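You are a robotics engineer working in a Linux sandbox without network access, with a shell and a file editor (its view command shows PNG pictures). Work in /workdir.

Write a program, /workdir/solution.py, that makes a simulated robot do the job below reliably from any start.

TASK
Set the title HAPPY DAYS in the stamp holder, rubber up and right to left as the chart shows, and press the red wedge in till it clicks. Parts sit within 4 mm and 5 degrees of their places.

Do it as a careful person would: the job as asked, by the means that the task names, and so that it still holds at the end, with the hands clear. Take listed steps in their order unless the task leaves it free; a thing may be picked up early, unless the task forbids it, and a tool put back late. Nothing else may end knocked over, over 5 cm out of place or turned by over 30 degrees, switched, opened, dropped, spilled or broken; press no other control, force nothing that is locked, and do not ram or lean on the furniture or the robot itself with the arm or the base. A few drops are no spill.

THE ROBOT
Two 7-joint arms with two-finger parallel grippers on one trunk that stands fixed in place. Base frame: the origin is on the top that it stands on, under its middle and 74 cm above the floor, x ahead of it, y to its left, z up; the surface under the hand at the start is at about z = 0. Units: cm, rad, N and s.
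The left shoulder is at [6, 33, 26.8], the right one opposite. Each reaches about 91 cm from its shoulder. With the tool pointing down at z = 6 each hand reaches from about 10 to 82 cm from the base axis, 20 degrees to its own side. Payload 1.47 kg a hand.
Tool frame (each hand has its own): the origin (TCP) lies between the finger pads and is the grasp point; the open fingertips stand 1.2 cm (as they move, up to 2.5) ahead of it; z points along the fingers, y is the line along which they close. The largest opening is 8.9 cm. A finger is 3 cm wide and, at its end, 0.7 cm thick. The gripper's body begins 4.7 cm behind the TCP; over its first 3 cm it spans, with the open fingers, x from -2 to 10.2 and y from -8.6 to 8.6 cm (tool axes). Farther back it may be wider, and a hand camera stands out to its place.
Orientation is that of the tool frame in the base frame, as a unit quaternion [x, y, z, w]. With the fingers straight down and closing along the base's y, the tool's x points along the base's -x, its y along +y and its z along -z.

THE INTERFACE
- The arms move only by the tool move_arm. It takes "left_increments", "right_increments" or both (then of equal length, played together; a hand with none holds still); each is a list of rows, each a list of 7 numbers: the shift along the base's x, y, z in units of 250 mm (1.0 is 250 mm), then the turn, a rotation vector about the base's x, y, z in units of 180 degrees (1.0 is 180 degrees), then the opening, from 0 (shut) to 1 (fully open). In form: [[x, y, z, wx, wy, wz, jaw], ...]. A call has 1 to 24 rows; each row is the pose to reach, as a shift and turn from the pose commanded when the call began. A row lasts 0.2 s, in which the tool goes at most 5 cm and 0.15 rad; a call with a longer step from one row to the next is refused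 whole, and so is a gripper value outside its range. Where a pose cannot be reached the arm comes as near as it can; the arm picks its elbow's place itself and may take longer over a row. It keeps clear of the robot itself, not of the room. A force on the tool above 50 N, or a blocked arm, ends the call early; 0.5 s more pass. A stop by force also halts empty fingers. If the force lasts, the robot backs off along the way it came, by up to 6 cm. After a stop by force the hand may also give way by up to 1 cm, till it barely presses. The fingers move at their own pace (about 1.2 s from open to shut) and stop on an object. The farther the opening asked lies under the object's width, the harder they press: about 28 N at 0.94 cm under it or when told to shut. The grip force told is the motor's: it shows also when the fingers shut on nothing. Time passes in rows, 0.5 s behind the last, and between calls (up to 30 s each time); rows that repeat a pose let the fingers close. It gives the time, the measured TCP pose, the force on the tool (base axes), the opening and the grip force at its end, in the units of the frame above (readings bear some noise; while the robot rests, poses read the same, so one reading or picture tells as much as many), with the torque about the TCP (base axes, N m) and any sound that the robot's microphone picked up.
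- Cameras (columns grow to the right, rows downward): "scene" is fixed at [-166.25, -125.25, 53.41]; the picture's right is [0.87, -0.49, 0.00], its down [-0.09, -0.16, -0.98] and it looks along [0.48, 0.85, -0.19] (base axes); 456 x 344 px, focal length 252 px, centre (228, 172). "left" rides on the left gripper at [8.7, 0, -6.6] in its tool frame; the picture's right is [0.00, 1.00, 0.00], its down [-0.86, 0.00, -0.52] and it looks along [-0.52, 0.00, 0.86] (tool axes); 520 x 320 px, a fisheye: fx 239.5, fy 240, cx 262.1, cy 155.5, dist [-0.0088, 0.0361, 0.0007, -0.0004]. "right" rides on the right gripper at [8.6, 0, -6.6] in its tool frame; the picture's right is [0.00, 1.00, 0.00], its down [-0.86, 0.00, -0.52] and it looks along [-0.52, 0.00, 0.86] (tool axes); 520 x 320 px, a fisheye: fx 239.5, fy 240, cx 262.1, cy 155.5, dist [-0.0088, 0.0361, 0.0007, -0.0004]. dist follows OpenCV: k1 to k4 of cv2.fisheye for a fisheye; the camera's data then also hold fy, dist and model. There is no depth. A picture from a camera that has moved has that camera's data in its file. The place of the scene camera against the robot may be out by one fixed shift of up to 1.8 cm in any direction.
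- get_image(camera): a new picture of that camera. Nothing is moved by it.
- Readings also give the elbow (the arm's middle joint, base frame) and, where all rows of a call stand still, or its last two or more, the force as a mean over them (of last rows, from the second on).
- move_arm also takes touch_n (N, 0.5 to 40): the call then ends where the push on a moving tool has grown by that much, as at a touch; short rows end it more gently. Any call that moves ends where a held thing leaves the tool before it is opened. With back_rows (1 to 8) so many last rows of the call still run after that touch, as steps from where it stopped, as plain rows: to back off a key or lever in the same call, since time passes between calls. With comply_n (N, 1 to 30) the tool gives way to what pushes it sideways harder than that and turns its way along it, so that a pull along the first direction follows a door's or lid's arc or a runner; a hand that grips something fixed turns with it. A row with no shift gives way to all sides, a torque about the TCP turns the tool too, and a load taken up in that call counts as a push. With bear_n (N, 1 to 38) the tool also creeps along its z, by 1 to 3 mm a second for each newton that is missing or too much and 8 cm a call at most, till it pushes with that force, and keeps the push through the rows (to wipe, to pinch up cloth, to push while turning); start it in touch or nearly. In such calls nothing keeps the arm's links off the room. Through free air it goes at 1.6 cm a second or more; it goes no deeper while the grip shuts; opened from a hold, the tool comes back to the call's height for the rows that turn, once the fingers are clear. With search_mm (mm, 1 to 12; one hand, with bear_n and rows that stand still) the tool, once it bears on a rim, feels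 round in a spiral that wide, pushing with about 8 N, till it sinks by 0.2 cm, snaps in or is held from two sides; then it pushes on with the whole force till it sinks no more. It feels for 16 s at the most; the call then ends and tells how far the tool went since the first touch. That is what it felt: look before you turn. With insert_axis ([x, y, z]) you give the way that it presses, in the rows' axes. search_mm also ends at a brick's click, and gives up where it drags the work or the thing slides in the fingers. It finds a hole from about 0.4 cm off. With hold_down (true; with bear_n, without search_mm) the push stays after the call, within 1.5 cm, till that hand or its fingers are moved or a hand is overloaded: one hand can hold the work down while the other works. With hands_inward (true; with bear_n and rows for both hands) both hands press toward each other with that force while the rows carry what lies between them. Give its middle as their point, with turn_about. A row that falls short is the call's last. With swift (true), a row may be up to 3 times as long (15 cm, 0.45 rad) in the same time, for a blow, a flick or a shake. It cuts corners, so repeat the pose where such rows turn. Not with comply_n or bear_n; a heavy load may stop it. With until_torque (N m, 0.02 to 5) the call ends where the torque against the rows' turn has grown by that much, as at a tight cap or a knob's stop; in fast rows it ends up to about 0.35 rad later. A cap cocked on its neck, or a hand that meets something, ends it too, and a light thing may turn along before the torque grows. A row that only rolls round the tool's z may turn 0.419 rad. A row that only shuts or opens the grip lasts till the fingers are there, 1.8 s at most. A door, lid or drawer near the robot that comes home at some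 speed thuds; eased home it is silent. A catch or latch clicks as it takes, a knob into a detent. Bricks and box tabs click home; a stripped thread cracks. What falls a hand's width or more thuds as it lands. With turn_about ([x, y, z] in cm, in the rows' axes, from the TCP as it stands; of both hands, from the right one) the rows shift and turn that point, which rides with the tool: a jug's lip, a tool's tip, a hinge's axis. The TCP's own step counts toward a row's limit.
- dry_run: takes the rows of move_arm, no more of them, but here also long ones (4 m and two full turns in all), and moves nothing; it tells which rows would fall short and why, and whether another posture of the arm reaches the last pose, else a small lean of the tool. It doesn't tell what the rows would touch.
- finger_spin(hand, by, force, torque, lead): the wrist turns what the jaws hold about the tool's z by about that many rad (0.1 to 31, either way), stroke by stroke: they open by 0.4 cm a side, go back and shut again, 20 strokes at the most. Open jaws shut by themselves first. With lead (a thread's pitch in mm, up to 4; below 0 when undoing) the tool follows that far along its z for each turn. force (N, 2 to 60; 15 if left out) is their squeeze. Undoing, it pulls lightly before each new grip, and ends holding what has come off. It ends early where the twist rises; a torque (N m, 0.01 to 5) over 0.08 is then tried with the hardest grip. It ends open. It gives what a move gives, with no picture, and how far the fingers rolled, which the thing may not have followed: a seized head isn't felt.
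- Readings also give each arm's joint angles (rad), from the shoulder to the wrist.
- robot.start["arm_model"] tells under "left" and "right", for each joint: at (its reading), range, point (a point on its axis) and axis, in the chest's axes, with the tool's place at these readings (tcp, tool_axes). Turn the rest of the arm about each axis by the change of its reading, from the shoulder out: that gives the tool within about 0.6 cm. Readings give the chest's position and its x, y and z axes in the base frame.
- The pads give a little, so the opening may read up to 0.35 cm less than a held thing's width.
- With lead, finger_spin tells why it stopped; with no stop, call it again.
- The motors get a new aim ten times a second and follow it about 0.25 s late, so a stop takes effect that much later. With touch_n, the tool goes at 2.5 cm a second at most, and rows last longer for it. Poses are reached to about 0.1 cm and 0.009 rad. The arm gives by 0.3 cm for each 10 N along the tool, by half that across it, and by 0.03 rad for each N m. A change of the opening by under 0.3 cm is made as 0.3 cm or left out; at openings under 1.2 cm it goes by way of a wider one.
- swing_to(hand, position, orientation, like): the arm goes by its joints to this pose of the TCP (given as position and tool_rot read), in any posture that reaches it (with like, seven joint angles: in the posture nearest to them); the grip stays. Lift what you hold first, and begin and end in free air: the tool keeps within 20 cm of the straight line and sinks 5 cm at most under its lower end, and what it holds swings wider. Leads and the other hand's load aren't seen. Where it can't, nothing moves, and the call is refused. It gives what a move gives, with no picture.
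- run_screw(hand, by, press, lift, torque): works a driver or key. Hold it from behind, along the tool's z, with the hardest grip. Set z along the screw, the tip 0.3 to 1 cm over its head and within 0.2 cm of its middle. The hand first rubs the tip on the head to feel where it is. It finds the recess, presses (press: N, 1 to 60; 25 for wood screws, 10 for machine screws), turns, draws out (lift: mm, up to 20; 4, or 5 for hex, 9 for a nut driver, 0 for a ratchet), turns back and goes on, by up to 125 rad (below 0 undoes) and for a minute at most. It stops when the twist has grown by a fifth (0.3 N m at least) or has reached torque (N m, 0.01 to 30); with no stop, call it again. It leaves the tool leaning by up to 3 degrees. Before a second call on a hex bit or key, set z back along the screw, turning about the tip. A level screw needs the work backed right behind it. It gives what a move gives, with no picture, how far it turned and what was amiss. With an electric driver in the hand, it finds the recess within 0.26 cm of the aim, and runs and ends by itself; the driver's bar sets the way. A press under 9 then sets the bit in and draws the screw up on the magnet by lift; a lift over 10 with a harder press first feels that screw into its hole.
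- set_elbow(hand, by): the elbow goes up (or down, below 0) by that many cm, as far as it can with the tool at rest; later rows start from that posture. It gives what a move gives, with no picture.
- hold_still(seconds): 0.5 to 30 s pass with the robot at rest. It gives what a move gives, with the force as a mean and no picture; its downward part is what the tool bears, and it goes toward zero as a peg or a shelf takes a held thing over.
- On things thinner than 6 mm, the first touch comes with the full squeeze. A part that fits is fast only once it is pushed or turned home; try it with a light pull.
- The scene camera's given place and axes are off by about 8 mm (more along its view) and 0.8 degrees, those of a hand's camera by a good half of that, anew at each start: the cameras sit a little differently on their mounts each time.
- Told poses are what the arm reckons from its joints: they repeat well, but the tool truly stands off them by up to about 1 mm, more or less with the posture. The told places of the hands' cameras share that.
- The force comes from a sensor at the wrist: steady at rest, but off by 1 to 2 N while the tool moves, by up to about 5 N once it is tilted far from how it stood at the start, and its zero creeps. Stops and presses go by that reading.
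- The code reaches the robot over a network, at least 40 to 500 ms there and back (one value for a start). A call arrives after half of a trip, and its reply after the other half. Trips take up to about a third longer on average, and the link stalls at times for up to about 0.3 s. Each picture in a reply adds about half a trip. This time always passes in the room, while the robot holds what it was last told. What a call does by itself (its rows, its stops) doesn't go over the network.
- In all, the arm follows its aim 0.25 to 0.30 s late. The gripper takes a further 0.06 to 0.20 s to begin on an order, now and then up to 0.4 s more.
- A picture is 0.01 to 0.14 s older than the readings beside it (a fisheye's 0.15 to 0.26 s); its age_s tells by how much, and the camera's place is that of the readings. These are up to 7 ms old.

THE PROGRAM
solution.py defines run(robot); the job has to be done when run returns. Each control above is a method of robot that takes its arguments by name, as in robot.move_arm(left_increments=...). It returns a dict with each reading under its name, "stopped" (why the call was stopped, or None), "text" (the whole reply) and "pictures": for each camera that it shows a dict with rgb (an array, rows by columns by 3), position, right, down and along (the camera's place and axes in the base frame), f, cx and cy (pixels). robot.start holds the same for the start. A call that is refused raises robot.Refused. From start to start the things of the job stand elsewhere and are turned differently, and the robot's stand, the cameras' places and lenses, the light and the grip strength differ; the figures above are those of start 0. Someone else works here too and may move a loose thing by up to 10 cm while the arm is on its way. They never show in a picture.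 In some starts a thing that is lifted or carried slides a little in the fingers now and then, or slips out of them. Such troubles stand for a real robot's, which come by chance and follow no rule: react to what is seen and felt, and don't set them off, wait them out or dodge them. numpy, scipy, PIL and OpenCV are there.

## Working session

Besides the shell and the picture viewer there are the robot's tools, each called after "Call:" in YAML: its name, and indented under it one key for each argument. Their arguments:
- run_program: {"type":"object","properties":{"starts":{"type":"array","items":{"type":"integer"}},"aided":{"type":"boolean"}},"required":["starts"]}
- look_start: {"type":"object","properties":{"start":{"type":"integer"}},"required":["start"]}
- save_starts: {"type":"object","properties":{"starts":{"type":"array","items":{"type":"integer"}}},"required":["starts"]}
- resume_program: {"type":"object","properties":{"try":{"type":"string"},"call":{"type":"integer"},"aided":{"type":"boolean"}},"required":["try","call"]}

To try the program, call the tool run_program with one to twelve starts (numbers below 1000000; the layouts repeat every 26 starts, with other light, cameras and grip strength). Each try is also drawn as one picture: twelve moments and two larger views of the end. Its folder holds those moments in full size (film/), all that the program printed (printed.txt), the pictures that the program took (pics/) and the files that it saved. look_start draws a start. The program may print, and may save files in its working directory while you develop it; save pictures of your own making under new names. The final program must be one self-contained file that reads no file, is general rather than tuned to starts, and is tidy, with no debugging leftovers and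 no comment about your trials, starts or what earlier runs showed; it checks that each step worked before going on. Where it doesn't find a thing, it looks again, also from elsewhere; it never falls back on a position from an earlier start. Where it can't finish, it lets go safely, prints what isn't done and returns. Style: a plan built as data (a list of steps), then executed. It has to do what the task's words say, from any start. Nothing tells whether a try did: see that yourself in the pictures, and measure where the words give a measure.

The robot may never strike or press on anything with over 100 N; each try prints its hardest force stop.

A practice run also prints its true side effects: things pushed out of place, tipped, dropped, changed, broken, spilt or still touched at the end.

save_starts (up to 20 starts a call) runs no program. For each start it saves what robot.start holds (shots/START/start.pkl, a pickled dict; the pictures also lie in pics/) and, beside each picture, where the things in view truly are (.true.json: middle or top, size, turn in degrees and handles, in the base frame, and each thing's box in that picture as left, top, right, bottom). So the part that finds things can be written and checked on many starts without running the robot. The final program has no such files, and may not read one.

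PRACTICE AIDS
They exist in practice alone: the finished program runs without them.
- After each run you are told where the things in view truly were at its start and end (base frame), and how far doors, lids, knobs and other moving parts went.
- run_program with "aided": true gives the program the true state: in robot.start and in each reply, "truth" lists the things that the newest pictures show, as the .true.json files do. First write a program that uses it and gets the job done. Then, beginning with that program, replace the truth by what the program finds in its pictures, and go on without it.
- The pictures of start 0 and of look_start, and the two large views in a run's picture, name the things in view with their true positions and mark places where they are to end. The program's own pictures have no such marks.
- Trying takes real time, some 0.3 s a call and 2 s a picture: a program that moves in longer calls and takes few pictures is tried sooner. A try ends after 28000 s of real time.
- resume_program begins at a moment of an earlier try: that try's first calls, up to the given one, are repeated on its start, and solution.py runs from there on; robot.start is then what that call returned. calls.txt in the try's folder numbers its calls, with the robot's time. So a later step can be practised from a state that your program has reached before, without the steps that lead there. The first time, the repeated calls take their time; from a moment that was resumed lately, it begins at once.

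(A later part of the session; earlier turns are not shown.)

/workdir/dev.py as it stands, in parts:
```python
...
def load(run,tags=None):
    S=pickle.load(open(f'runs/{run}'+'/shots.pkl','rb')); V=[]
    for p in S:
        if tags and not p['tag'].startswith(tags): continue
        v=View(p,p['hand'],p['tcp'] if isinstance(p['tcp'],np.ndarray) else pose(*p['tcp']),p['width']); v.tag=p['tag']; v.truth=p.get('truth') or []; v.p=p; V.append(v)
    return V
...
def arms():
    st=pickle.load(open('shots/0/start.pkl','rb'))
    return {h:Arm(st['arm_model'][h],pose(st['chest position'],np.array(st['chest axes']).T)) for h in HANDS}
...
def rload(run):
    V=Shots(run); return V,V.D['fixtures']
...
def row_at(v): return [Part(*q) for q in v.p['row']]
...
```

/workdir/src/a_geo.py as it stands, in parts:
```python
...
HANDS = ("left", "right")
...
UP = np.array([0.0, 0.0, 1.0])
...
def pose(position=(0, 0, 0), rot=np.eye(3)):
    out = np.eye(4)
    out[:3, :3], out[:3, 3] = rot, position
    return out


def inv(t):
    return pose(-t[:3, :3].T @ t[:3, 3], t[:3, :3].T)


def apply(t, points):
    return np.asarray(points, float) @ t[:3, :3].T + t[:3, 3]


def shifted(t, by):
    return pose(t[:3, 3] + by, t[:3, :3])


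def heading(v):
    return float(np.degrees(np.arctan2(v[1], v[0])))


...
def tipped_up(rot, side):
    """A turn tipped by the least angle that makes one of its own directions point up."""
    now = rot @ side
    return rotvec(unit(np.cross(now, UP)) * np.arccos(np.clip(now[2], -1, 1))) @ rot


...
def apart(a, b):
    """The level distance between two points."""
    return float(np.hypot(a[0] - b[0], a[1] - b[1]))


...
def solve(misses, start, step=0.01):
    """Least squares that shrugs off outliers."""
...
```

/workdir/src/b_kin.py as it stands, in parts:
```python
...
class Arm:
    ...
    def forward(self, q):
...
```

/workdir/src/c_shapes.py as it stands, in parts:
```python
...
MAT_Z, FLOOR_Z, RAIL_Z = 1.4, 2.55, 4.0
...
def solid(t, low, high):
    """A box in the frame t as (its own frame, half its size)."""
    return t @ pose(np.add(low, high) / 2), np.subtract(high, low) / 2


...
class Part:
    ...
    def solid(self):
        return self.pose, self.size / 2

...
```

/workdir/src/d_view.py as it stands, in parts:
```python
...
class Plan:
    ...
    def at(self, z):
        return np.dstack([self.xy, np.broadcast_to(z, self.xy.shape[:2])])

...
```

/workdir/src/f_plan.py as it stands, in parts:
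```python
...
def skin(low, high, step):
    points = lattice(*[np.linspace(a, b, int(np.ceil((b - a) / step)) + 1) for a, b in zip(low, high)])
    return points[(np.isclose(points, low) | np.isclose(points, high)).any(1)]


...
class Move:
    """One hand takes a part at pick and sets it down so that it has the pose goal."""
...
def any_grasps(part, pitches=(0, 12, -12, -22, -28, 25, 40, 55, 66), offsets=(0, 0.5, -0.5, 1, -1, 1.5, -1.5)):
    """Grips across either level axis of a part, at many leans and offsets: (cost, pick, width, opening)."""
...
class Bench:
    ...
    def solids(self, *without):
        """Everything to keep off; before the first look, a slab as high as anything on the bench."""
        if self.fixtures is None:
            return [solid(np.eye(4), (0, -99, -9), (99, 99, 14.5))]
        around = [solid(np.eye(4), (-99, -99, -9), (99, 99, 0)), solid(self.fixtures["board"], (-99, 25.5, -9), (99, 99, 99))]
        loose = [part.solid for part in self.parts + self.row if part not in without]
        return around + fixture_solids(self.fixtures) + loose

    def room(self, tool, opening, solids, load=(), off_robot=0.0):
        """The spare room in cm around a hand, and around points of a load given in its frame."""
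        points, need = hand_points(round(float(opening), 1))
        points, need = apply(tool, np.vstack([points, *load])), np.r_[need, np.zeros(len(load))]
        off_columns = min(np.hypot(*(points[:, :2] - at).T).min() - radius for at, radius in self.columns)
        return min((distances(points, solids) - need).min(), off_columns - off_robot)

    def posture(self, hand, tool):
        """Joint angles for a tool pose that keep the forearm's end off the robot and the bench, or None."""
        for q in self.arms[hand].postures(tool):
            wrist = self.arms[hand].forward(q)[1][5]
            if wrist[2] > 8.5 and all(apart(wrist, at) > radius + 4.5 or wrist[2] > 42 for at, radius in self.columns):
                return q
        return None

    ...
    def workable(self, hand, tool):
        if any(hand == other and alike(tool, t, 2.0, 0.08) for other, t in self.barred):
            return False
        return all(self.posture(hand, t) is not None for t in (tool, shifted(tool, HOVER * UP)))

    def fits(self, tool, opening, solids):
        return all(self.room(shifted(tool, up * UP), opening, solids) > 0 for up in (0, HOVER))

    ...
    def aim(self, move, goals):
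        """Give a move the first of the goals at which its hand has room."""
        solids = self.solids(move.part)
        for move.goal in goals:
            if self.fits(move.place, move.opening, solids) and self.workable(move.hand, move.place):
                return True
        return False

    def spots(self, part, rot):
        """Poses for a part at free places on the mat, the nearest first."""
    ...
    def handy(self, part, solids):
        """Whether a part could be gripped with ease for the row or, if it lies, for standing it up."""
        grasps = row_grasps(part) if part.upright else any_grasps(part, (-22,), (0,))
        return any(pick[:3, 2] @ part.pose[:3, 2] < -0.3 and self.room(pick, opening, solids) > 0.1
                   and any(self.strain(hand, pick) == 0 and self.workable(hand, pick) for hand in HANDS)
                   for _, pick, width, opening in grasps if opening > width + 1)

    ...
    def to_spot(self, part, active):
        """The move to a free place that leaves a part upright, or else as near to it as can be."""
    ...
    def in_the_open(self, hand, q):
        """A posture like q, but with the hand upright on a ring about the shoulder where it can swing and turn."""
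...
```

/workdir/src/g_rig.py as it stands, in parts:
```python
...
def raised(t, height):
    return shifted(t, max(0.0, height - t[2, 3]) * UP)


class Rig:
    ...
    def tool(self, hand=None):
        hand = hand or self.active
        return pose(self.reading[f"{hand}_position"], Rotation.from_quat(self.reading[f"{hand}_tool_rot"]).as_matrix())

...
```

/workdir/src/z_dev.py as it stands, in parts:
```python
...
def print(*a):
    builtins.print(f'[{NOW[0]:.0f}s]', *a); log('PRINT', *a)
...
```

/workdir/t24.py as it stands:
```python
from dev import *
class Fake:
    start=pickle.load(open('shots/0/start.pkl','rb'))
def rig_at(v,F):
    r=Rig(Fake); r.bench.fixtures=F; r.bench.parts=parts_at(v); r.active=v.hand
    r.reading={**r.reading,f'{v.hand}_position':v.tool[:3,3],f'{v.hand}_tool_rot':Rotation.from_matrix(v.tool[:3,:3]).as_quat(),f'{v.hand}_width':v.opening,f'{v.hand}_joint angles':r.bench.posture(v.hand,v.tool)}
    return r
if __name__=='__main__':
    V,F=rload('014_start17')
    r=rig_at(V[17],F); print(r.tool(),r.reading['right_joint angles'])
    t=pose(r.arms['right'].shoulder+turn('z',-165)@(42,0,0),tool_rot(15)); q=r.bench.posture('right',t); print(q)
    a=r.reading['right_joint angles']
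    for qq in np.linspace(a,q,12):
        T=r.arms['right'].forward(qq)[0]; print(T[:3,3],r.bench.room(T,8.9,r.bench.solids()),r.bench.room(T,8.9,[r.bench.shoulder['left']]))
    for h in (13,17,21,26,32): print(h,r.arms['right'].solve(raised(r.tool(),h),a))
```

Call:
run_program:
  starts: [41,42,51,24,19,20,47,48]
  aided: true

```text
start 41: the program ran to its end; ended at 1088 s after 530 calls; force stops 0; side effects: none; picture: runs/020_start41/film.png
truly, at the start (base frame, cm): letter h stamp middle [32.5, 29.5, 3.0], turned -86.0 degrees; letter a stamp middle [17.1, 2.3, 1.2], turned -61.0 degrees; letter p stamp middle [22.2, 13.7, 3.0], turned -51.0 degrees; letter p stamp middle [35.2, -11.4, 3.0], turned 65.0 degrees; letter y stamp middle [17.4, -15.8, 1.6], turned -86.0 degrees; star stamp middle [41.9, 24.8, 3.0], turned 14.0 degrees; letter d stamp middle [36.4, 0.1, 3.0], turned 66.0 degrees; letter a stamp middle [17.7, 26.8, 1.6], turned 130.0 degrees; letter y stamp middle [32.5, 35.0, 3.0], turned -83.0 degrees; letter s stamp middle [25.5, -13.5, 3.0], turned -93.0 degrees; red wedge middle [40.0, 34.5, 3.4], turned -90.0 degrees; stamp chart middle [48.5, 8.0, 7.8], turned -90.0 degrees; wedge stand middle [40.0, 34.5, 2.3], turned -90.0 degrees; letter v stamp middle [25.5, 35.0, 3.0], turned -90.0 degrees; letter b stamp middle [32.5, 24.0, 3.0], turned -86.0 degrees; letter r stamp middle [39.5, -11.0, 3.0], turned -96.0 degrees
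truly, at the end (base frame, cm): letter h stamp middle [30.6, -0.9, 4.2], turned -90.0 degrees; letter a stamp middle [30.5, 11.7, 4.2], turned -90.0 degrees; letter p stamp middle [30.5, 2.7, 4.2], turned -90.0 degrees; letter p stamp middle [30.5, 4.5, 4.2], turned -90.0 degrees; letter y stamp middle [30.5, 13.5, 4.2], turned -90.0 degrees; star stamp middle [30.5, 8.1, 4.2], turned -90.0 degrees; letter d stamp middle [30.5, 9.9, 4.2], turned -90.0 degrees; letter a stamp middle [30.6, 0.9, 4.2], turned -90.0 degrees; letter y stamp middle [30.5, 6.3, 4.2], turned -90.0 degrees; letter s stamp middle [30.5, 15.3, 4.2], turned -91.0 degrees; red wedge middle [25.4, 9.9, 3.0], turned 80.0 degrees; stamp holder middle [30.5, 8.0, 2.7], turned -90.0 degrees; green project board middle [37.0, 8.0, 1.2], turned -90.0 degrees; letter b stamp middle [32.5, 24.0, 3.0], turned -86.0 degrees; stamp chart middle [48.5, 8.0, 7.8], turned -90.0 degrees; wedge stand middle [40.0, 34.5, 2.3], turned -90.0 degrees
[232s] P: it slipped out of the fingers
[577s] A: it slipped out of the fingers
[708s] Y: it slipped out of the fingers
[894s] wedge: it slipped out of the fingers
[1027s] wedge: it slipped out of the fingers
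[1075s] wedge: no clear way for the arm
[1076s] Stopped: no place was found to put the held part down. Not done: put the wedge in behind the title; press the wedge in till it clicks; check the locked row

start 42: the program ran to its end; ended at 885 s after 407 calls; force stops 0; side effects: none; picture: runs/020_start42/film.png
truly, at the start (base frame, cm): letter h stamp middle [32.5, 14.5, 3.0], turned -86.0 degrees; letter a stamp middle [25.1, -18.7, 3.0], turned 126.0 degrees; letter p stamp middle [21.1, 7.8, 3.0], turned -150.0 degrees; letter p stamp middle [32.5, -28.5, 3.0], turned -83.0 degrees; letter y stamp middle [16.8, -29.0, 0.9], turned 170.0 degrees; star stamp middle [41.4, 14.4, 3.0], turned 87.0 degrees; letter d stamp middle [35.8, -15.4, 3.0], turned -119.0 degrees; letter a stamp middle [17.7, 16.2, 1.6], turned -164.0 degrees; letter y stamp middle [34.5, 24.8, 3.0], turned 142.0 degrees; letter s stamp middle [24.8, -25.9, 3.0], turned -116.0 degrees; red wedge middle [43.2, 22.0, 3.0], turned 67.0 degrees; wedge stand middle [40.0, 19.5, 2.3], turned -90.0 degrees; stamp chart middle [48.5, -7.0, 7.8], turned -90.0 degrees; letter r stamp middle [39.5, -26.0, 3.0], turned -96.0 degrees; stamp holder middle [30.5, -7.0, 2.7], turned -90.0 degrees; letter v stamp middle [25.5, 20.0, 3.0], turned -90.0 degrees
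truly, at the end (base frame, cm): letter h stamp middle [30.5, -15.9, 4.2], turned -90.0 degrees; letter a stamp middle [30.6, -14.1, 4.2], turned -90.0 degrees; letter p stamp middle [21.1, 7.8, 3.0], turned -150.0 degrees; letter p stamp middle [30.3, -12.0, 4.6], turned -90.0 degrees; letter y stamp middle [16.8, -29.0, 0.9], turned 170.0 degrees; star stamp middle [41.4, 14.4, 3.0], turned 87.0 degrees; letter d stamp middle [32.5, -24.9, 3.0], turned -119.0 degrees; letter a stamp middle [17.7, 16.2, 1.6], turned -164.0 degrees; letter y stamp middle [34.5, 24.8, 3.0], turned 142.0 degrees; letter s stamp middle [24.8, -25.9, 3.0], turned -116.0 degrees; stamp holder middle [30.5, -7.0, 2.7], turned -90.0 degrees; green project board middle [37.0, -7.0, 1.2], turned -90.0 degrees; stamp chart middle [48.5, -7.0, 7.8], turned -90.0 degrees; letter r stamp middle [39.5, -26.0, 3.0], turned -96.0 degrees; letter b stamp middle [32.5, 9.0, 3.0], turned -86.0 degrees; letter o stamp middle [32.5, -34.0, 3.0], turned -83.0 degrees
[167s] P: it slipped out of the fingers
[202s] P: there is no room for the fingers
[388s] P: there is no room for the fingers
[556s] P: there is no room for the fingers
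[720s] P: there is no room for the fingers
[880s] P: there is no room for the fingers
[882s] Stopped: P could not be set. Not done: set P as number 3; set P as number 4; set Y as number 5; set * as number 6; set D as number 7; set A as number 8; set Y as number 9; set S as number 10; check the title; put the wedge in behind the title; press the wedge in till it clicks; check the locked row

start 51: the program ran to its end; ended at 1090 s after 606 calls; force stops 0; side effects: none; picture: runs/020_start51/film.png
truly, at the start (base frame, cm): letter h stamp middle [32.5, 24.5, 3.0], turned -86.0 degrees; letter a stamp middle [15.7, -13.6, 1.6], turned 128.0 degrees; letter p stamp middle [28.6, 19.0, 3.0], turned 161.0 degrees; letter p stamp middle [32.5, -18.5, 3.0], turned -83.0 degrees; letter y stamp middle [23.3, -28.1, 3.0], turned 179.0 degrees; star stamp middle [45.0, 25.0, 3.0], turned 91.0 degrees; letter d stamp middle [32.5, -13.0, 3.0], turned -96.0 degrees; letter a stamp middle [18.9, 25.4, 1.6], turned 87.0 degrees; letter y stamp middle [37.1, 35.4, 3.0], turned 171.0 degrees; letter s stamp middle [18.8, -17.9, 1.6], turned 20.0 degrees; red wedge middle [41.2, 26.6, 3.2], turned -15.0 degrees; wedge stand middle [40.0, 29.5, 2.3], turned -90.0 degrees; stamp chart middle [48.5, 3.0, 7.8], turned -90.0 degrees; letter b stamp middle [32.5, 19.0, 3.0], turned -86.0 degrees; letter v stamp middle [25.5, 30.0, 3.0], turned -90.0 degrees; green project board middle [37.0, 3.0, 1.2], turned -90.0 degrees
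truly, at the end (base frame, cm): letter h stamp middle [30.6, -5.9, 4.2], turned -90.0 degrees; letter a stamp middle [30.6, -4.1, 4.2], turned -90.0 degrees; letter p stamp middle [30.6, -0.5, 4.2], turned -90.0 degrees; letter p stamp middle [30.5, -2.3, 4.2], turned -90.0 degrees; letter y stamp middle [30.6, 1.3, 4.2], turned -90.0 degrees; star stamp middle [30.5, 3.1, 4.2], turned -90.0 degrees; letter d stamp middle [30.6, 4.9, 4.2], turned -90.0 degrees; letter a stamp middle [30.6, 6.7, 4.2], turned -90.0 degrees; letter y stamp middle [30.5, 8.5, 4.2], turned -90.0 degrees; letter s stamp middle [30.5, 10.3, 4.2], turned -90.0 degrees; red wedge middle [30.5, 24.9, 3.0], turned -107.0 degrees; letter v stamp middle [25.5, 30.0, 3.0], turned -90.0 degrees; letter b stamp middle [32.6, 18.8, 3.0], turned -77.0 degrees; wedge stand middle [40.0, 29.5, 2.3], turned -90.0 degrees; stamp holder middle [30.5, 2.9, 2.7], turned -90.0 degrees; green project board middle [37.0, 3.0, 1.2], turned -90.0 degrees
[221s] Y: it slipped out of the fingers
[370s] A: it slipped out of the fingers
[454s] A: it slipped out of the fingers
[614s] S: it slipped out of the fingers
[795s] wedge: it slipped out of the fingers
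[948s] wedge: it slipped out of the fingers
[1032s] wedge: it slipped out of the fingers
[1086s] Stopped: wedge could not be set. Not done: put the wedge in behind the title; press the wedge in till it clicks; check the locked row

start 24: the program ran to its end; ended at 1413 s after 745 calls; force stops 0; side effects: none; picture: runs/020_start24/film.png
truly, at the start (base frame, cm): letter h stamp middle [32.5, 29.5, 3.0], turned -86.0 degrees; letter a stamp middle [22.1, -5.4, 3.0], turned 143.0 degrees; letter p stamp middle [22.6, 23.2, 3.0], turned 17.0 degrees; letter p stamp middle [32.5, -13.5, 3.0], turned -83.0 degrees; letter y stamp middle [28.6, -20.5, 3.0], turned 92.0 degrees; star stamp middle [39.5, 27.0, 3.0], turned -86.0 degrees; letter d stamp middle [35.3, -1.5, 3.0], turned -2.0 degrees; letter a stamp middle [18.2, 27.2, 1.6], turned 68.0 degrees; letter y stamp middle [35.2, 36.9, 3.0], turned 127.0 degrees; letter s stamp middle [21.1, -15.5, 3.0], turned 87.0 degrees; red wedge middle [40.5, 40.2, 3.0], turned 32.0 degrees; stamp chart middle [48.5, 8.0, 7.8], turned -90.0 degrees; stamp holder middle [30.5, 8.0, 2.7], turned -90.0 degrees; green project board middle [37.0, 8.0, 1.2], turned -90.0 degrees; letter r stamp middle [39.5, -11.0, 3.0], turned -96.0 degrees; wedge stand middle [40.0, 34.5, 2.3], turned -90.0 degrees
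truly, at the end (base frame, cm): letter h stamp middle [30.5, -0.9, 4.2], turned -90.0 degrees; letter a stamp middle [30.6, 11.7, 4.2], turned -90.0 degrees; letter p stamp middle [30.5, 2.7, 4.2], turned -90.0 degrees; letter p stamp middle [30.6, 4.5, 4.2], turned -90.0 degrees; letter y stamp middle [30.6, 13.5, 4.2], turned -90.0 degrees; star stamp middle [30.5, 8.1, 4.2], turned -90.0 degrees; letter d stamp middle [30.6, 9.9, 4.2], turned -90.0 degrees; letter a stamp middle [30.5, 0.9, 4.2], turned -90.0 degrees; letter y stamp middle [30.5, 6.3, 4.2], turned -90.0 degrees; letter s stamp middle [30.6, 15.3, 4.2], turned -90.0 degrees; red wedge middle [30.5, 17.1, 4.2], turned 90.0 degrees; stamp holder middle [30.5, 8.0, 2.7], turned -90.0 degrees; green project board middle [37.0, 8.0, 1.2], turned -90.0 degrees; letter r stamp middle [39.5, -11.0, 3.0], turned -96.0 degrees; stamp chart middle [48.5, 8.0, 7.8], turned -90.0 degrees; letter b stamp middle [32.5, 24.0, 3.0], turned -86.0 degrees
[157s] A: it slipped out of the fingers
[270s] A: it slipped out of the fingers
[618s] D: it slipped out of the fingers
[730s] D: it is no longer where it was seen
[1045s] S: it slipped out of the fingers
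[1228s] wedge: it slipped out of the fingers
[1325s] wedge: it slipped out of the fingers

start 19: the program ran to its end; ended at 1035 s after 518 calls; force stops 0; side effects: none; picture: runs/020_start19/film.png
truly, at the start (base frame, cm): letter h stamp middle [32.5, 19.5, 3.0], turned -86.0 degrees; letter a stamp middle [19.2, -14.2, 1.6], turned 174.0 degrees; letter p stamp middle [18.9, 6.2, 1.6], turned -52.0 degrees; letter p stamp middle [33.2, -22.9, 3.0], turned -74.0 degrees; letter y stamp middle [21.2, -27.2, 3.0], turned -11.0 degrees; star stamp middle [41.0, 18.4, 3.0], turned -48.0 degrees; letter d stamp middle [35.9, -15.1, 3.0], turned -134.0 degrees; letter a stamp middle [16.9, 22.8, 1.6], turned 1.0 degrees; letter y stamp middle [32.5, 25.0, 3.0], turned -83.0 degrees; letter s stamp middle [27.8, -21.8, 3.0], turned -99.0 degrees; red wedge middle [40.0, 24.5, 3.4], turned -90.0 degrees; stamp chart middle [48.5, -2.0, 7.8], turned -90.0 degrees; wedge stand middle [40.0, 24.5, 2.3], turned -90.0 degrees; letter v stamp middle [25.5, 25.0, 3.0], turned -90.0 degrees; letter b stamp middle [32.5, 14.0, 3.0], turned -86.0 degrees; stamp holder middle [30.5, -2.0, 2.7], turned -90.0 degrees
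truly, at the end (base frame, cm): letter h stamp middle [30.5, -10.9, 4.2], turned -90.0 degrees; letter a stamp middle [30.5, -9.1, 4.2], turned -90.0 degrees; letter p stamp middle [30.5, -5.5, 4.2], turned -90.0 degrees; letter p stamp middle [30.5, -7.3, 4.2], turned -90.0 degrees; letter y stamp middle [30.5, 3.5, 4.2], turned -90.0 degrees; star stamp middle [30.5, -1.9, 4.2], turned -90.0 degrees; letter d stamp middle [30.5, -0.1, 4.2], turned -90.0 degrees; letter a stamp middle [30.5, 1.7, 4.2], turned -90.0 degrees; letter y stamp middle [30.5, -3.7, 4.2], turned -90.0 degrees; letter s stamp middle [30.5, 5.3, 4.2], turned -90.0 degrees; red wedge middle [30.5, 7.1, 4.2], turned 90.0 degrees; stamp holder middle [30.5, -2.1, 2.7], turned -90.0 degrees; green project board middle [37.0, -2.0, 1.2], turned -90.0 degrees; letter r stamp middle [39.5, -21.0, 3.0], turned -96.0 degrees; stamp chart middle [48.5, -2.0, 7.8], turned -90.0 degrees; letter b stamp middle [32.5, 14.0, 3.0], turned -86.0 degrees
[301s] *: it slipped out of the fingers
[479s] A: it slipped out of the fingers
[680s] S: it slipped out of the fingers
[871s] wedge: it slipped out of the fingers
[969s] wedge: it slipped out of the fingers

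start 20: the program ran to its end; ended at 1144 s after 675 calls; force stops 0; side effects: none; picture: runs/020_start20/film.png
truly, at the start (base frame, cm): letter h stamp middle [32.5, 19.5, 3.0], turned -86.0 degrees; letter a stamp middle [25.4, -16.1, 3.0], turned -51.0 degrees; letter p stamp middle [15.8, 15.1, 1.6], turned -42.0 degrees; letter p stamp middle [32.5, -23.5, 3.0], turned -83.0 degrees; letter y stamp middle [17.9, -26.2, 1.6], turned -169.0 degrees; star stamp middle [40.4, 13.4, 3.0], turned 77.0 degrees; letter d stamp middle [32.5, -18.0, 3.0], turned -96.0 degrees; letter a stamp middle [17.3, 20.1, 1.6], turned 128.0 degrees; letter y stamp middle [32.5, 25.0, 3.0], turned -83.0 degrees; letter s stamp middle [27.2, -20.5, 3.0], turned 5.0 degrees; red wedge middle [35.5, 29.1, 3.0], turned -168.0 degrees; stamp chart middle [48.5, -2.0, 7.8], turned -90.0 degrees; wedge stand middle [40.0, 24.5, 2.3], turned -90.0 degrees; letter b stamp middle [32.5, 14.0, 3.0], turned -86.0 degrees; letter v stamp middle [25.5, 25.0, 3.0], turned -90.0 degrees; letter r stamp middle [39.5, -21.0, 3.0], turned -96.0 degrees
truly, at the end (base frame, cm): letter h stamp middle [30.5, -10.8, 4.2], turned -90.0 degrees; letter a stamp middle [30.5, -9.0, 4.2], turned -90.0 degrees; letter p stamp middle [30.5, -7.2, 4.2], turned -90.0 degrees; letter p stamp middle [30.5, -5.4, 4.2], turned -90.0 degrees; letter y stamp middle [30.5, -3.6, 4.2], turned -90.0 degrees; star stamp middle [30.5, -1.8, 4.2], turned -90.0 degrees; letter d stamp middle [30.5, 0.0, 4.2], turned -90.0 degrees; letter a stamp middle [30.4, 1.8, 4.2], turned -90.0 degrees; letter y stamp middle [30.4, 3.6, 4.2], turned -90.0 degrees; letter s stamp middle [30.5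, 5.4, 4.2], turned -90.0 degrees; red wedge middle [30.5, 7.1, 4.2], turned -90.0 degrees; stamp holder middle [30.5, -2.0, 2.7], turned -90.0 degrees; green project board middle [37.0, -2.0, 1.2], turned -90.0 degrees; letter r stamp middle [39.5, -21.0, 3.0], turned -96.0 degrees; stamp chart middle [48.5, -2.0, 7.8], turned -90.0 degrees; letter b stamp middle [32.5, 14.0, 3.0], turned -86.0 degrees
truly, parts that move: door lever turns from 0 (shut) to 40 (open) degrees: -0 at the start, -0 to -0 on the way, -0 at the end
[93s] H: it slipped out of the fingers
[240s] P: it slipped out of the fingers
[542s] A: it is no longer where it was seen
[588s] A: it slipped out of the fingers
[662s] A: no clear way for the arm
[895s] wedge: it slipped out of the fingers
[987s] wedge: it slipped out of the fingers

start 47: the program ran to its end; ended at 445 s after 215 calls; force stops 0; side effects: none; picture: runs/020_start47/film.png
truly, at the start (base frame, cm): letter h stamp middle [32.5, 14.5, 3.0], turned -86.0 degrees; letter a stamp middle [25.2, -15.1, 3.0], turned 153.0 degrees; letter p stamp middle [16.6, 10.7, 1.2], turned 113.0 degrees; letter p stamp middle [32.5, -28.5, 3.0], turned -83.0 degrees; letter y stamp middle [23.6, -33.2, 3.0], turned -19.0 degrees; star stamp middle [39.5, 12.0, 3.0], turned -86.0 degrees; letter d stamp middle [32.5, -23.0, 3.0], turned -96.0 degrees; letter a stamp middle [16.7, 14.3, 0.9], turned -20.0 degrees; letter y stamp middle [32.5, 20.0, 3.0], turned -83.0 degrees; letter s stamp middle [21.0, -27.6, 3.0], turned 39.0 degrees; red wedge middle [34.3, 28.0, 3.0], turned 18.0 degrees; stamp chart middle [48.5, -7.0, 7.8], turned -90.0 degrees; wedge stand middle [40.0, 19.5, 2.3], turned -90.0 degrees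; letter r stamp middle [39.5, -26.0, 3.0], turned -96.0 degrees; letter b stamp middle [32.5, 9.0, 3.0], turned -86.0 degrees; green project board middle [37.0, -7.0, 1.2], turned -90.0 degrees
truly, at the end (base frame, cm): letter h stamp middle [30.6, -15.8, 4.2], turned -90.0 degrees; letter a stamp middle [38.5, -33.0, 3.0], turned -86.0 degrees; letter p stamp middle [16.6, 10.7, 1.2], turned 113.0 degrees; letter p stamp middle [32.5, -28.5, 3.0], turned -83.0 degrees; letter y stamp middle [23.6, -33.2, 3.0], turned -19.0 degrees; star stamp middle [39.5, 12.0, 3.0], turned -86.0 degrees; letter d stamp middle [32.5, -23.0, 3.0], turned -96.0 degrees; letter a stamp middle [40.4, 27.0, 2.3], turned -162.0 degrees; letter y stamp middle [32.5, 20.0, 3.0], turned -83.0 degrees; letter s stamp middle [21.0, -27.6, 3.0], turned 39.0 degrees; red wedge middle [34.3, 28.0, 3.0], turned 18.0 degrees; letter o stamp middle [32.5, -34.0, 3.0], turned -83.0 degrees; letter r stamp middle [39.5, -26.0, 3.0], turned -96.0 degrees; stamp chart middle [48.5, -7.0, 7.8], turned -90.0 degrees; stamp holder middle [30.6, -7.0, 2.7], turned -90.0 degrees; green project board middle [37.0, -7.0, 1.2], turned -90.0 degrees
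[183s] A: it slipped out of the fingers
[440s] Stopped: A could not be set. Not done: set A as number 2; set P as number 3; set P as number 4; set Y as number 5; set * as number 6; set D as number 7; set A as number 8; set Y as number 9; set S as number 10; check the title; put the wedge in behind the title; press the wedge in till it clicks; check the locked row

start 48: the program ran to its end; ended at 1267 s after 623 calls; force stops 0; side effects: none; picture: runs/020_start48/film.png
truly, at the start (base frame, cm): letter h stamp middle [27.5, 24.5, 3.0], turned -86.0 degrees; letter a stamp middle [19.3, -5.1, 3.0], turned -82.0 degrees; letter p stamp middle [16.0, 13.0, 3.0], turned -71.0 degrees; letter p stamp middle [29.3, -17.4, 3.0], turned -29.0 degrees; letter y stamp middle [20.5, -24.0, 3.0], turned -93.0 degrees; star stamp middle [31.4, 20.0, 3.0], turned -142.0 degrees; letter d stamp middle [27.5, -13.0, 3.0], turned -96.0 degrees; letter a stamp middle [15.7, 21.3, 3.0], turned 105.0 degrees; letter y stamp middle [29.5, 31.7, 3.0], turned 106.0 degrees; letter s stamp middle [11.7, -20.2, 1.2], turned -87.0 degrees; red wedge middle [39.1, 29.8, 3.0], turned -3.0 degrees; stamp chart middle [43.5, 3.0, 7.8], turned -90.0 degrees; letter r stamp middle [34.5, -16.0, 3.0], turned -96.0 degrees; green project board middle [32.0, 3.0, 1.2], turned -90.0 degrees; wedge stand middle [35.0, 29.5, 2.3], turned -90.0 degrees; stamp holder middle [25.5, 3.0, 2.7], turned -90.0 degrees
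truly, at the end (base frame, cm): letter h stamp middle [25.6, -5.9, 4.2], turned -90.0 degrees; letter a stamp middle [25.6, -4.1, 4.2], turned -90.0 degrees; letter p stamp middle [25.5, -2.3, 4.2], turned -90.0 degrees; letter p stamp middle [25.6, -0.5, 4.2], turned -90.0 degrees; letter y stamp middle [25.6, 1.3, 4.2], turned -90.0 degrees; star stamp middle [25.5, 3.1, 4.2], turned -90.0 degrees; letter d stamp middle [25.6, 4.9, 4.2], turned -90.0 degrees; letter a stamp middle [25.5, 6.7, 4.2], turned -90.0 degrees; letter y stamp middle [25.5, 8.5, 4.2], turned -90.0 degrees; letter s stamp middle [25.6, 10.3, 4.2], turned -90.0 degrees; red wedge middle [25.6, 12.1, 4.2], turned -91.0 degrees; stamp holder middle [25.6, 2.9, 2.7], turned -90.0 degrees; green project board middle [32.0, 3.0, 1.2], turned -90.0 degrees; letter r stamp middle [34.5, -16.0, 3.0], turned -96.0 degrees; stamp chart middle [43.5, 3.0, 7.8], turned -90.0 degrees; letter b stamp middle [27.5, 19.0, 3.0], turned -86.0 degrees
[117s] H: it slipped out of the fingers
[282s] A: it slipped out of the fingers
[439s] P: it slipped out of the fingers
[968s] wedge: it slipped out of the fingers
[1193s] wedge: it slipped out of the fingers
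```

```bash
cd /workdir && f(){ grep -v '^   \.' runs/020_start$1/log.txt | sed 's/np.float64//g' | awk -v a=$2 -v b=$3 '{t=substr($1,2)+0; if(t>=a&&t<=b)print}' | cut -c1-${4:-210}; echo; }; f 41 1020 1100; f 42 165 400 | head -24; f 47 60 445 170; grep -B12 -A3 'no clear way' runs/020_start41/log.txt | cut -c1-220 | tail -14
```

```text
[1027s #104] DROP 10 wedge [28.9  9.1 11.1] [('red wedge', [-5.3, 1.9, 3.0], 75.0, 180)]
[1027s #104] PRINT wedge: it slipped out of the fingers
[1038s #107] noted [('wedge', [25.29, 9.92, 2.95], 77, -1.0, 1, 0)] [([0.88, 0.0], 'H', 0.21, 0.03)] [1.12, 1.19, 0.68, 0.68, 0.64, 0.65, 1.07, 1.06, 1.07, 1.06, 1.07, 1.06, 1.07, 1.03]
[1058s #110] noted [('wedge', [25.36, 10.01, 2.95], 75, -1.0, 1, 1)]  [1.16, 1.34, 0.84, 0.91, 0.63, 0.62, 1.18, 1.05, 1.18, 1.05, 1.18, 1.05, 1.18, 1.05]
[1058s #110] PICK wedge left [25.36 10.01  2.95] w 2.3 open 3.5 pitch -22 goal [ 24.6 -16.    2. ]
[1068s #111] hover [0.02 0.07 0.  ] 3.0 [('TRUE', 'red wedge', [-0.08, -0.18, 0.05], -3, 180)]
[1075s #111] PRINT wedge: no clear way for the arm
[1076s #111] PRINT Stopped: no place was found to put the held part down. Not done: put the wedge in behind the title; press the wedge in till it clicks; check the locked row
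[1088s #111] END cpu 101

[167s #22] DROP 2 P [ 32.  -11.1  12.2] [('letter p stamp', [-9.4, 14.7, 3.0], -150.0, 0), ('letter p stamp', [-0.2, -5.1, 4.6], -90.0, 51)]
[167s #22] PRINT P: it slipped out of the fingers
[177s #25] noted [('D', [35.77, -15.35, 3.05], -120, 1.0, 1, 1), ('P', [30.42, -11.91, 4.57], -91, 0.65, 1, 0)] [([0.0, 0.88], 'P', 0.91, 0.2), ([0.0, -0.11], 'H', 0.0, 0.0)] []
[191s #28] noted [('P', [30.36, -11.97, 4.64], -90, 0.6, 1, 1)] [([0.0, 0.94], 'P', 0.92, 0.18)] []
[191s #28] PICK P right [ 30.36 -11.97   4.64] w 3.3 open 4.5 pitch 0 goal [ 32.5 -24.9   2.6]
[202s #29] hover [-0.15 -0.01  0.  ] 1.9 [('TRUE', 'letter p stamp', [0.1, -0.03, -0.04], -2, 51)]
[202s #29] PRINT P: there is no room for the fingers
[204s #29] PICK D right [ 35.78 -15.32   3.05] w 1.8 open 3.0 pitch 0 goal [ 32.5 -24.9   3. ]
[211s #30] hover [ 0.08 -0.09  0.  ] -1.1 [('TRUE', 'letter d stamp', [-0.06, 0.01, -0.05], 1, 0)]
[218s #31] held [0.   0.   0.11] 0.2 1.26 [('TRUE', 'letter d stamp', [-0.07, 0.02, 0.03], 0, 1)]
[283s #41] bench [('wedge', [43.2, 22.1, 3.0], 1), ('B', [32.5, 9.1, 3.0], 1), ('V', [25.5, 20.0, 3.0], 1), ('S', [24.8, -25.8, 3.0], 1), ('Y', [34.5, 24.9, 3.0], 1), ('O', [32.5, -34.0, 3.0], 1), ('*', [41.3, 
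[343s #53] bench [('wedge', [43.3, 22.1, 3.0], 1), ('S', [24.8, -25.8, 3.0], 1), ('D', [32.5, -24.8, 3.0], 1), ('R', [39.5, -25.9, 3.0], 1), ('Y', [34.5, 24.9, 3.0], 1), ('O', [32.5, -34.0, 3.0], 1), ('B', [32.
[377s #56] noted [('P', [30.39, -11.96, 4.62], -90, 0.61, 1, 1)] [([1.0, -1.0], 'Y', 0.46, 0.01), ([0.0, -0.71], 'H', 0.0, 0.0), ([-0.55, 0.0], 'H', 0.0, 0.0), ([-0.57, 0.0], 'H', 0.0, 0.0), ([0.9, -0.78], 'H',
[377s #56] PICK P right [ 30.39 -11.96   4.62] w 3.3 open 4.5 pitch -2 goal [ 38.5 -32.9   2.6]
[388s #57] hover [-0.21  0.13  0.  ] 1.0 [('TRUE', 'letter p stamp', [0.12, -0.16, -0.02], -1, 51)]
[388s #57] PRINT P: there is no room for the fingers

[64s #11] bench [('wedge', [34.3, 28.1, 3.0], 1), ('D', [32.5, -23.0, 3.0], 1), ('P', [32.5, -28.5, 3.0], 1), ('R', [39.5, -26.0, 3.0], 1), ('A', [25.2, -15.0, 3.0], 1), 
[64s #11] STEP set H as number 1
[92s #13] noted [('H', [32.55, 14.51, 3.05], -86, 1.0, 1, 1)] [([-0.41, 0.0], 'H', 0.0, 0.0), ([0.87, -0.86], 'H', 0.01, 0.06), ([-0.44, 0.0], 'H', 0.0, 0.0), ([-0.45, 0.
[92s #13] PICK H right [32.55 14.51  3.05] w 2.4 open 3.6 pitch 0 goal [ 30.5 -15.2   4.2]
[99s #14] hover [ 0.04 -0.04  0.  ] 0.6 [('TRUE', 'letter h stamp', [-0.08, 0.03, -0.05], 0, 0)]
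[108s #15] held [-0.   -0.   -0.12] 3.3 1.24 [('TRUE', 'letter h stamp', [-0.0, 0.11, -0.06], 0, 0)]
[118s #15] lowered 0.1 push -0.3 0.6 at 30.61
[126s #16] after [0.15 0.13 0.  ] [('TRUE', 'letter h stamp', [0.06, -0.02, 0.0], 0, 0)]
[126s #16] STEP set A as number 2
[126s #16] PICK A right [ 25.22 -15.05   3.05] w 1.8 open 3.0 pitch 0 goal [ 38.5 -32.9   3. ]
[134s #17] hover [0.06 0.06 0.  ] -0.2 [('TRUE', 'letter a stamp', [-0.08, -0.11, -0.05], -1, 0)]
[146s #18] held [-0.   0.   0.1] 0.6 1.27 [('TRUE', 'letter a stamp', [-0.06, -0.09, 0.03], 0, 1)]
[163s #20] noted [('A', [38.6, -32.97, 3.05], 154, 1.0, 1, 1)]  []
[163s #20] PICK A right [ 38.6  -32.97   3.05] w 2.4 open 3.6 pitch 0 goal [ 30.5 -13.4   4.2]
[171s #21] hover [-0.09  0.01  0.  ] 0.9 [('TRUE', 'letter a stamp', [-0.01, -0.04, -0.05], 0, 0)]
[183s #21] DROP 1 A [30.3 -1.9 13.6] [('letter a stamp', [11.8, 10.9, 2.3], -173.0, 90), ('letter a stamp', [-13.8, 21.2, 0.9], -20.0, 90)]
[183s #21] PRINT A: it slipped out of the fingers
[194s #24] noted [('B', [32.52, 9.03, 3.05], -86, 1.0, 1, 1), ('?', [42.31, 4.13, 2.3], 5, 0.0, 1, 0)] [([0.0, -0.83], 'H', 0.0, 0.0)] []
[215s #27] noted [('P', [16.77, 10.74, 1.2], 113, -0.0, 1, 1), ('?', [16.81, 14.35, 0.9], 18, -0.0, 1, 0)] [([-0.88, 0.77], 'P', 0.92, 0.08), ([-0.88, 0.79], 'A', 0.94, 0
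[233s #30] noted [('?', [42.43, 4.09, 2.3], 4, 0.0, 1, 1)] [([0.0, -0.88], 'H', 0.0, 0.0), ([0.0, -0.87], 'H', 0.0, 0.0)] []
[246s #33] noted [('?', [16.8, 14.31, 0.9], 18, -0.0, 1, 1), ('?', [16.78, 10.7, 1.2], 114, -0.0, 1, 0)] [([-0.88, 0.77], 'A', 0.94, 0.03), ([-0.84, 0.0], 'H', 0.0, 0.0)]
[246s #33] PICK ? right [42.43  4.09  2.3 ] w 2.4 open 3.6 pitch 0 goal [26.4 11.   2.3]
[253s #34] hover [0.   0.02 0.  ] -0.4 [('TRUE', 'letter a stamp', [-0.13, -0.12, -0.0], -177, 90)]
[272s #34] PICK ? right [16.8  14.31  0.9 ] w 3.3 open 4.5 pitch 0 goal [40.4 27.1  2.3]
[281s #35] hover [-0.2   0.06  0.  ] 0.5 [('TRUE', 'letter a stamp', [0.1, -0.07, -0.0], -38, 90)]
[309s #38] noted [('P', [16.76, 10.72, 1.2], 113, -0.0, 1, 1)] [([-0.88, 0.77], 'P', 0.95, 0.11)] []
[322s #41] noted [('A', [26.46, 11.03, 2.3], 155, 0.0, 1, 1)] [([0.29, -0.88], 'A', 0.97, 0.07)] []
[322s #41] PICK A right [26.46 11.03  2.3 ] w 2.4 open 3.6 pitch 0 goal [26.4 11.   2.3]
[328s #42] hover [-0.09 -0.05  0.  ] 1.4 [('TRUE', 'letter a stamp', [0.03, 0.02, -0.0], -151, 90)]
[336s #43] held [0. 0. 0.] 2.3 1.36 [('TRUE', 'letter a stamp', [0.02, -0.11, -0.02], -98, 90)]
[360s #46] noted [('A', [26.43, 11.06, 2.3], -12, -0.0, 1, 1)] [([-0.88, 0.26], 'A', 0.96, 0.07)] []
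[360s #46] PICK A right [26.43 11.06  2.3 ] w 2.4 open 3.6 pitch 0 goal [26.4 11.   2.3]
[366s #47] hover [ 0.05 -0.1   0.  ] 1.2 [('TRUE', 'letter a stamp', [-0.08, -0.07, -0.0], -31, 90)]
[374s #48] held [-0.   -0.    0.11] 2.3 1.31 [('TRUE', 'letter a stamp', [-0.04, -0.05, 0.06], -49, 90)]
[398s #51] noted [('A', [26.44, 11.15, 2.3], -57, -0.0, 1, 1)] [([-0.88, 0.88], 'A', 0.93, 0.06)] []
[398s #51] PICK A right [26.44 11.15  2.3 ] w 2.4 open 3.6 pitch -22 goal [ 38.5 -32.9   3. ]
[403s #52] hover [-0.03  0.03  0.  ] 0.2 [('TRUE', 'letter a stamp', [-0.01, -0.18, -0.0], -30, 90)]
[420s #53] held [0.   0.   0.19] 1.9 1.45 [('TRUE', 'letter a stamp', [0.0, -0.07, 0.12], 0, 1)]
[440s #55] noted [('A', [38.52, -33.03, 3.05], -86, 1.0, 1, 1)]  []
[440s #55] PRINT Stopped: A could not be set. Not done: set A as number 2; set P as number 3; set P as number 4; set Y as number 5; set * as number 6; set D as number 7; 
[445s #55] END cpu 48

   . [1058s #109] travel l [29.36, 8.97, 12.73] F [-0.1, 0.5, 0.3] w 8.88 q [0.8, -0.1, -0.0, 2.5, 0.1, 1.0, 0.4]  
[1058s #110] noted [('wedge', [25.36, 10.01, 2.95], 75, -1.0, 1, 1)]  [1.16, 1.34, 0.84, 0.91, 0.63, 0.62, 1.18, 1.05, 1.18, 1.05, 1.18, 1.05, 1.18, 1.05]
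[1058s #110] PICK wedge left [25.36 10.01  2.95] w 2.3 open 3.5 pitch -22 goal [ 24.6 -16.    2. ]
   . [1066s #110] set_jaws l [29.37, 8.97, 12.74] F [-0.3, 0.5, 0.2] w 3.47 q [0.8, -0.1, -0.0, 2.5, 0.1, 1.0, 0.4]  
   . [1068s #110] travel l [24.82, 8.11, 9.3] F [-0.1, 0.4, 0.5] w 3.47 q [0.9, -0.1, 0.1, 2.5, -0.3, 1.0, -0.5]  
   . [1068s #111] confirm wedge 1.42
[1068s #111] hover [0.02 0.07 0.  ] 3.0 [('TRUE', 'red wedge', [-0.08, -0.18, 0.05], -3, 180)]
   . [1072s #111] glide l [25.04, 8.26, 5.34] F [-0.3, 0.1, 0.6] w 3.47 q [0.9, 0.0, 0.1, 2.6, -0.3, 0.9, -0.5]  
   . [1073s #111] set_jaws l [25.03, 8.27, 5.33] F [-0.4, 0.4, 0.6] w 2.32 q [0.9, 0.0, 0.1, 2.6, -0.3, 0.9, -0.5]  
   . [1075s #111] glide l [25.0, 8.21, 9.66] F [-0.3, 0.2, 0.3] w 2.32 q [0.9, -0.1, 0.1, 2.5, -0.3, 1.0, -0.5]  
[1075s #111] PRINT wedge: no clear way for the arm
   . [1076s #111] glide l [24.99, 8.21, 11.98] F [-0.3, 0.0, 0.2] w 2.32 q [1.1, -0.1, 0.0, 2.5, -0.3, 1.1, -0.5]  
[1076s #111] PRINT Stopped: no place was found to put the held part down. Not done: put the wedge in behind the title; press the wedge in till it clicks; check the locked row
   . [1081s #111] glide l [25.0, 8.21, 5.32] F [-0.6, 0.3, 1.7] w 2.32 q [1.0, 0.0, 0.0, 2.6, -0.3, 0.9, -0.5] stopped in row 16 (left hand): the force on the tool changed by as much as was asked; the commanded pose now 
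```

```bash
cd /workdir && cat > t45.py <<'E'
from t24 import *
V,F=rload('020_start47')
for k in (42,47):
  r=rig_at(V[k],F); b=r.bench; b.row=row_at(V[k])
  p=[p for p in b.parts if p.name=='A'][0]; print(p.at,p.pose[:3,2],[(q.name,q.at.round(0).tolist()) for q in b.parts if apart(q.at,p.at)<14])
  S=b.solids(p); goals=b.spots(p,tipped_up(p.pose[:3,:3],UP)); print(len(goals),b.handy(p,S))
  for cost,pick,w,o in sorted(any_grasps(p,(-22,-28,25),(0,)),key=lambda g:g[0]):
    if o-w>1 and pick[:3,2]@p.pose[:3,2]<-.3:
        m=Move('left',p,pick,w,o,goals[0])
        print(round(cost,2),w,'pitch',round(np.degrees(np.arcsin(pick[2,0]))),'yaw',round(heading(pick[:3,1])-90),round(b.room(pick,o,S),2),b.fits(pick,o,S),round(b.room(m.place,o,[solid(np.eye(4), (-99, -99, -9), (99, 99, MAT_Z))]),2),[b.workable(h,pick) for h in HANDS],[b.aim(Move(h,p,pick,w,o),goals) for h in HANDS])
V,F=rload('020_start41'); r=rig_at(V[111],F); b=r.bench; b.row=row_at(V[111])
p=[p for p in b.parts if p.name=='wedge'][0]; m=b.to_spot(p,'left'); print(m.hand,m.pick,m.place); b.parts.remove(p)
r.load=replace(p,pose=inv(m.pick)@p.pose); r.reading['left_width']=2.3
T=shifted(m.place,4*UP); arm=r.arms['left']; load=apply(r.load.pose, skin(-r.load.size / 2, r.load.size / 2, 0.9))
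for h in (0,13,17,21,26,32):
    a,c=arm.solve(raised(r.tool(),h),r.reading['left_joint angles']),b.posture('left',raised(T,h))
    print(h,a,c)
    if a is not None and c is not None:
        P=[a,b.in_the_open('left',a),b.in_the_open('left',c),c]
        print('   ',[round(min(b.room(arm.forward(q)[0],2.3,b.solids(),load) for q in np.linspace(u,v,40)),1) for u,v in [(a,c),*zip(P,P[1:])]])
E
export OMP_NUM_THREADS=1; python3 t45.py | sed 's/np.float64//g'
```

```text
[26.46 11.03  2.3 ] [1.   0.07 0.  ] [('Y', [32.0, 20.0, 3.0]), ('V', [25.0, 20.0, 3.0]), ('*', [39.0, 12.0, 3.0]), ('B', [32.0, 9.0, 3.0]), ('P', [17.0, 11.0, 1.0]), ('A', [26.0, 11.0, 2.0])]
40 True
0.37 2.4 pitch -22 yaw -176 -0.24 False -2.66 [True, True] [False, True]
0.42 2.4 pitch 25 yaw 4 0.19 True -5.15 [True, True] [False, False]
0.47 2.4 pitch -28 yaw -176 -1.18 False -2.69 [True, True] [True, True]
1.26 2.4 pitch -22 yaw -176 0.21 True -2.68 [True, True] [False, True]
1.5 2.4 pitch 25 yaw 4 0.64 True -5.15 [True, True] [False, False]
1.67 2.4 pitch -28 yaw -176 -0.93 False -2.67 [True, True] [True, True]
[26.43 11.06  2.3 ] [ 0.75 -0.66 -0.  ] [('Y', [32.0, 20.0, 3.0]), ('V', [25.0, 20.0, 3.0]), ('*', [39.0, 12.0, 3.0]), ('B', [32.0, 9.0, 3.0]), ('P', [17.0, 11.0, 1.0]), ('A', [26.0, 11.0, 2.0])]
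40 True
0.37 2.4 pitch -22 yaw -221 0.19 True -7.43 [True, True] [False, True]
0.42 2.4 pitch 25 yaw -41 0.19 True -7.31 [False, True] [False, False]
0.47 2.4 pitch -28 yaw -221 0.19 True -7.34 [True, True] [True, True]
1.26 2.4 pitch -22 yaw -221 0.64 True -7.67 [True, True] [False, True]
1.5 2.4 pitch 25 yaw -41 0.64 True -7.67 [False, True] [False, False]
1.67 2.4 pitch -28 yaw -221 0.64 True -6.92 [True, True] [True, True]
left [[-0.24 -0.97  0.1  24.86]
 [-0.9   0.26  0.36  8.14]
 [-0.37 -0.   -0.93  5.31]
 [ 0.    0.    0.    1.  ]] [[  0.19  -0.87   0.47  23.37]
 [ -0.32  -0.5   -0.8  -13.97]
 [  0.93  -0.    -0.37   3.93]
 [  0.     0.     0.     1.  ]]
0 [ 1.08 -0.08  0.    2.54 -0.31  0.99 -0.54] [ 2.07  0.91 -0.7   2.63  0.24 -1.22  0.63]
    [(-4.6), (1.4), (1.4), (-1.1)]
13 [ 1.09 -0.16  0.    2.5  -0.29  1.11 -0.57] None
17 [ 1.1  -0.23  0.    2.45 -0.27  1.23 -0.61] None
21 [ 1.11 -0.29  0.    2.37 -0.26  1.36 -0.63] [ 1.25 -0.15  0.    2.54 -2.7   0.46  2.82]
    [(-3.1), (1.4), (1.4), (-2.4)]
26 [ 1.11 -0.32  0.    2.26 -0.25  1.5  -0.66] [ 1.22 -0.26  0.    2.49 -2.59  0.32  2.68]
    [(-2.8), (1.4), (1.4), (-2.0)]
32 [ 1.12 -0.34  0.    2.11 -0.25  1.67 -0.7 ] [ 1.17 -0.35  0.    2.42 -2.36  0.16  2.41]
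    [(-2.2), (1.4), (1.4), (-1.3)]
```

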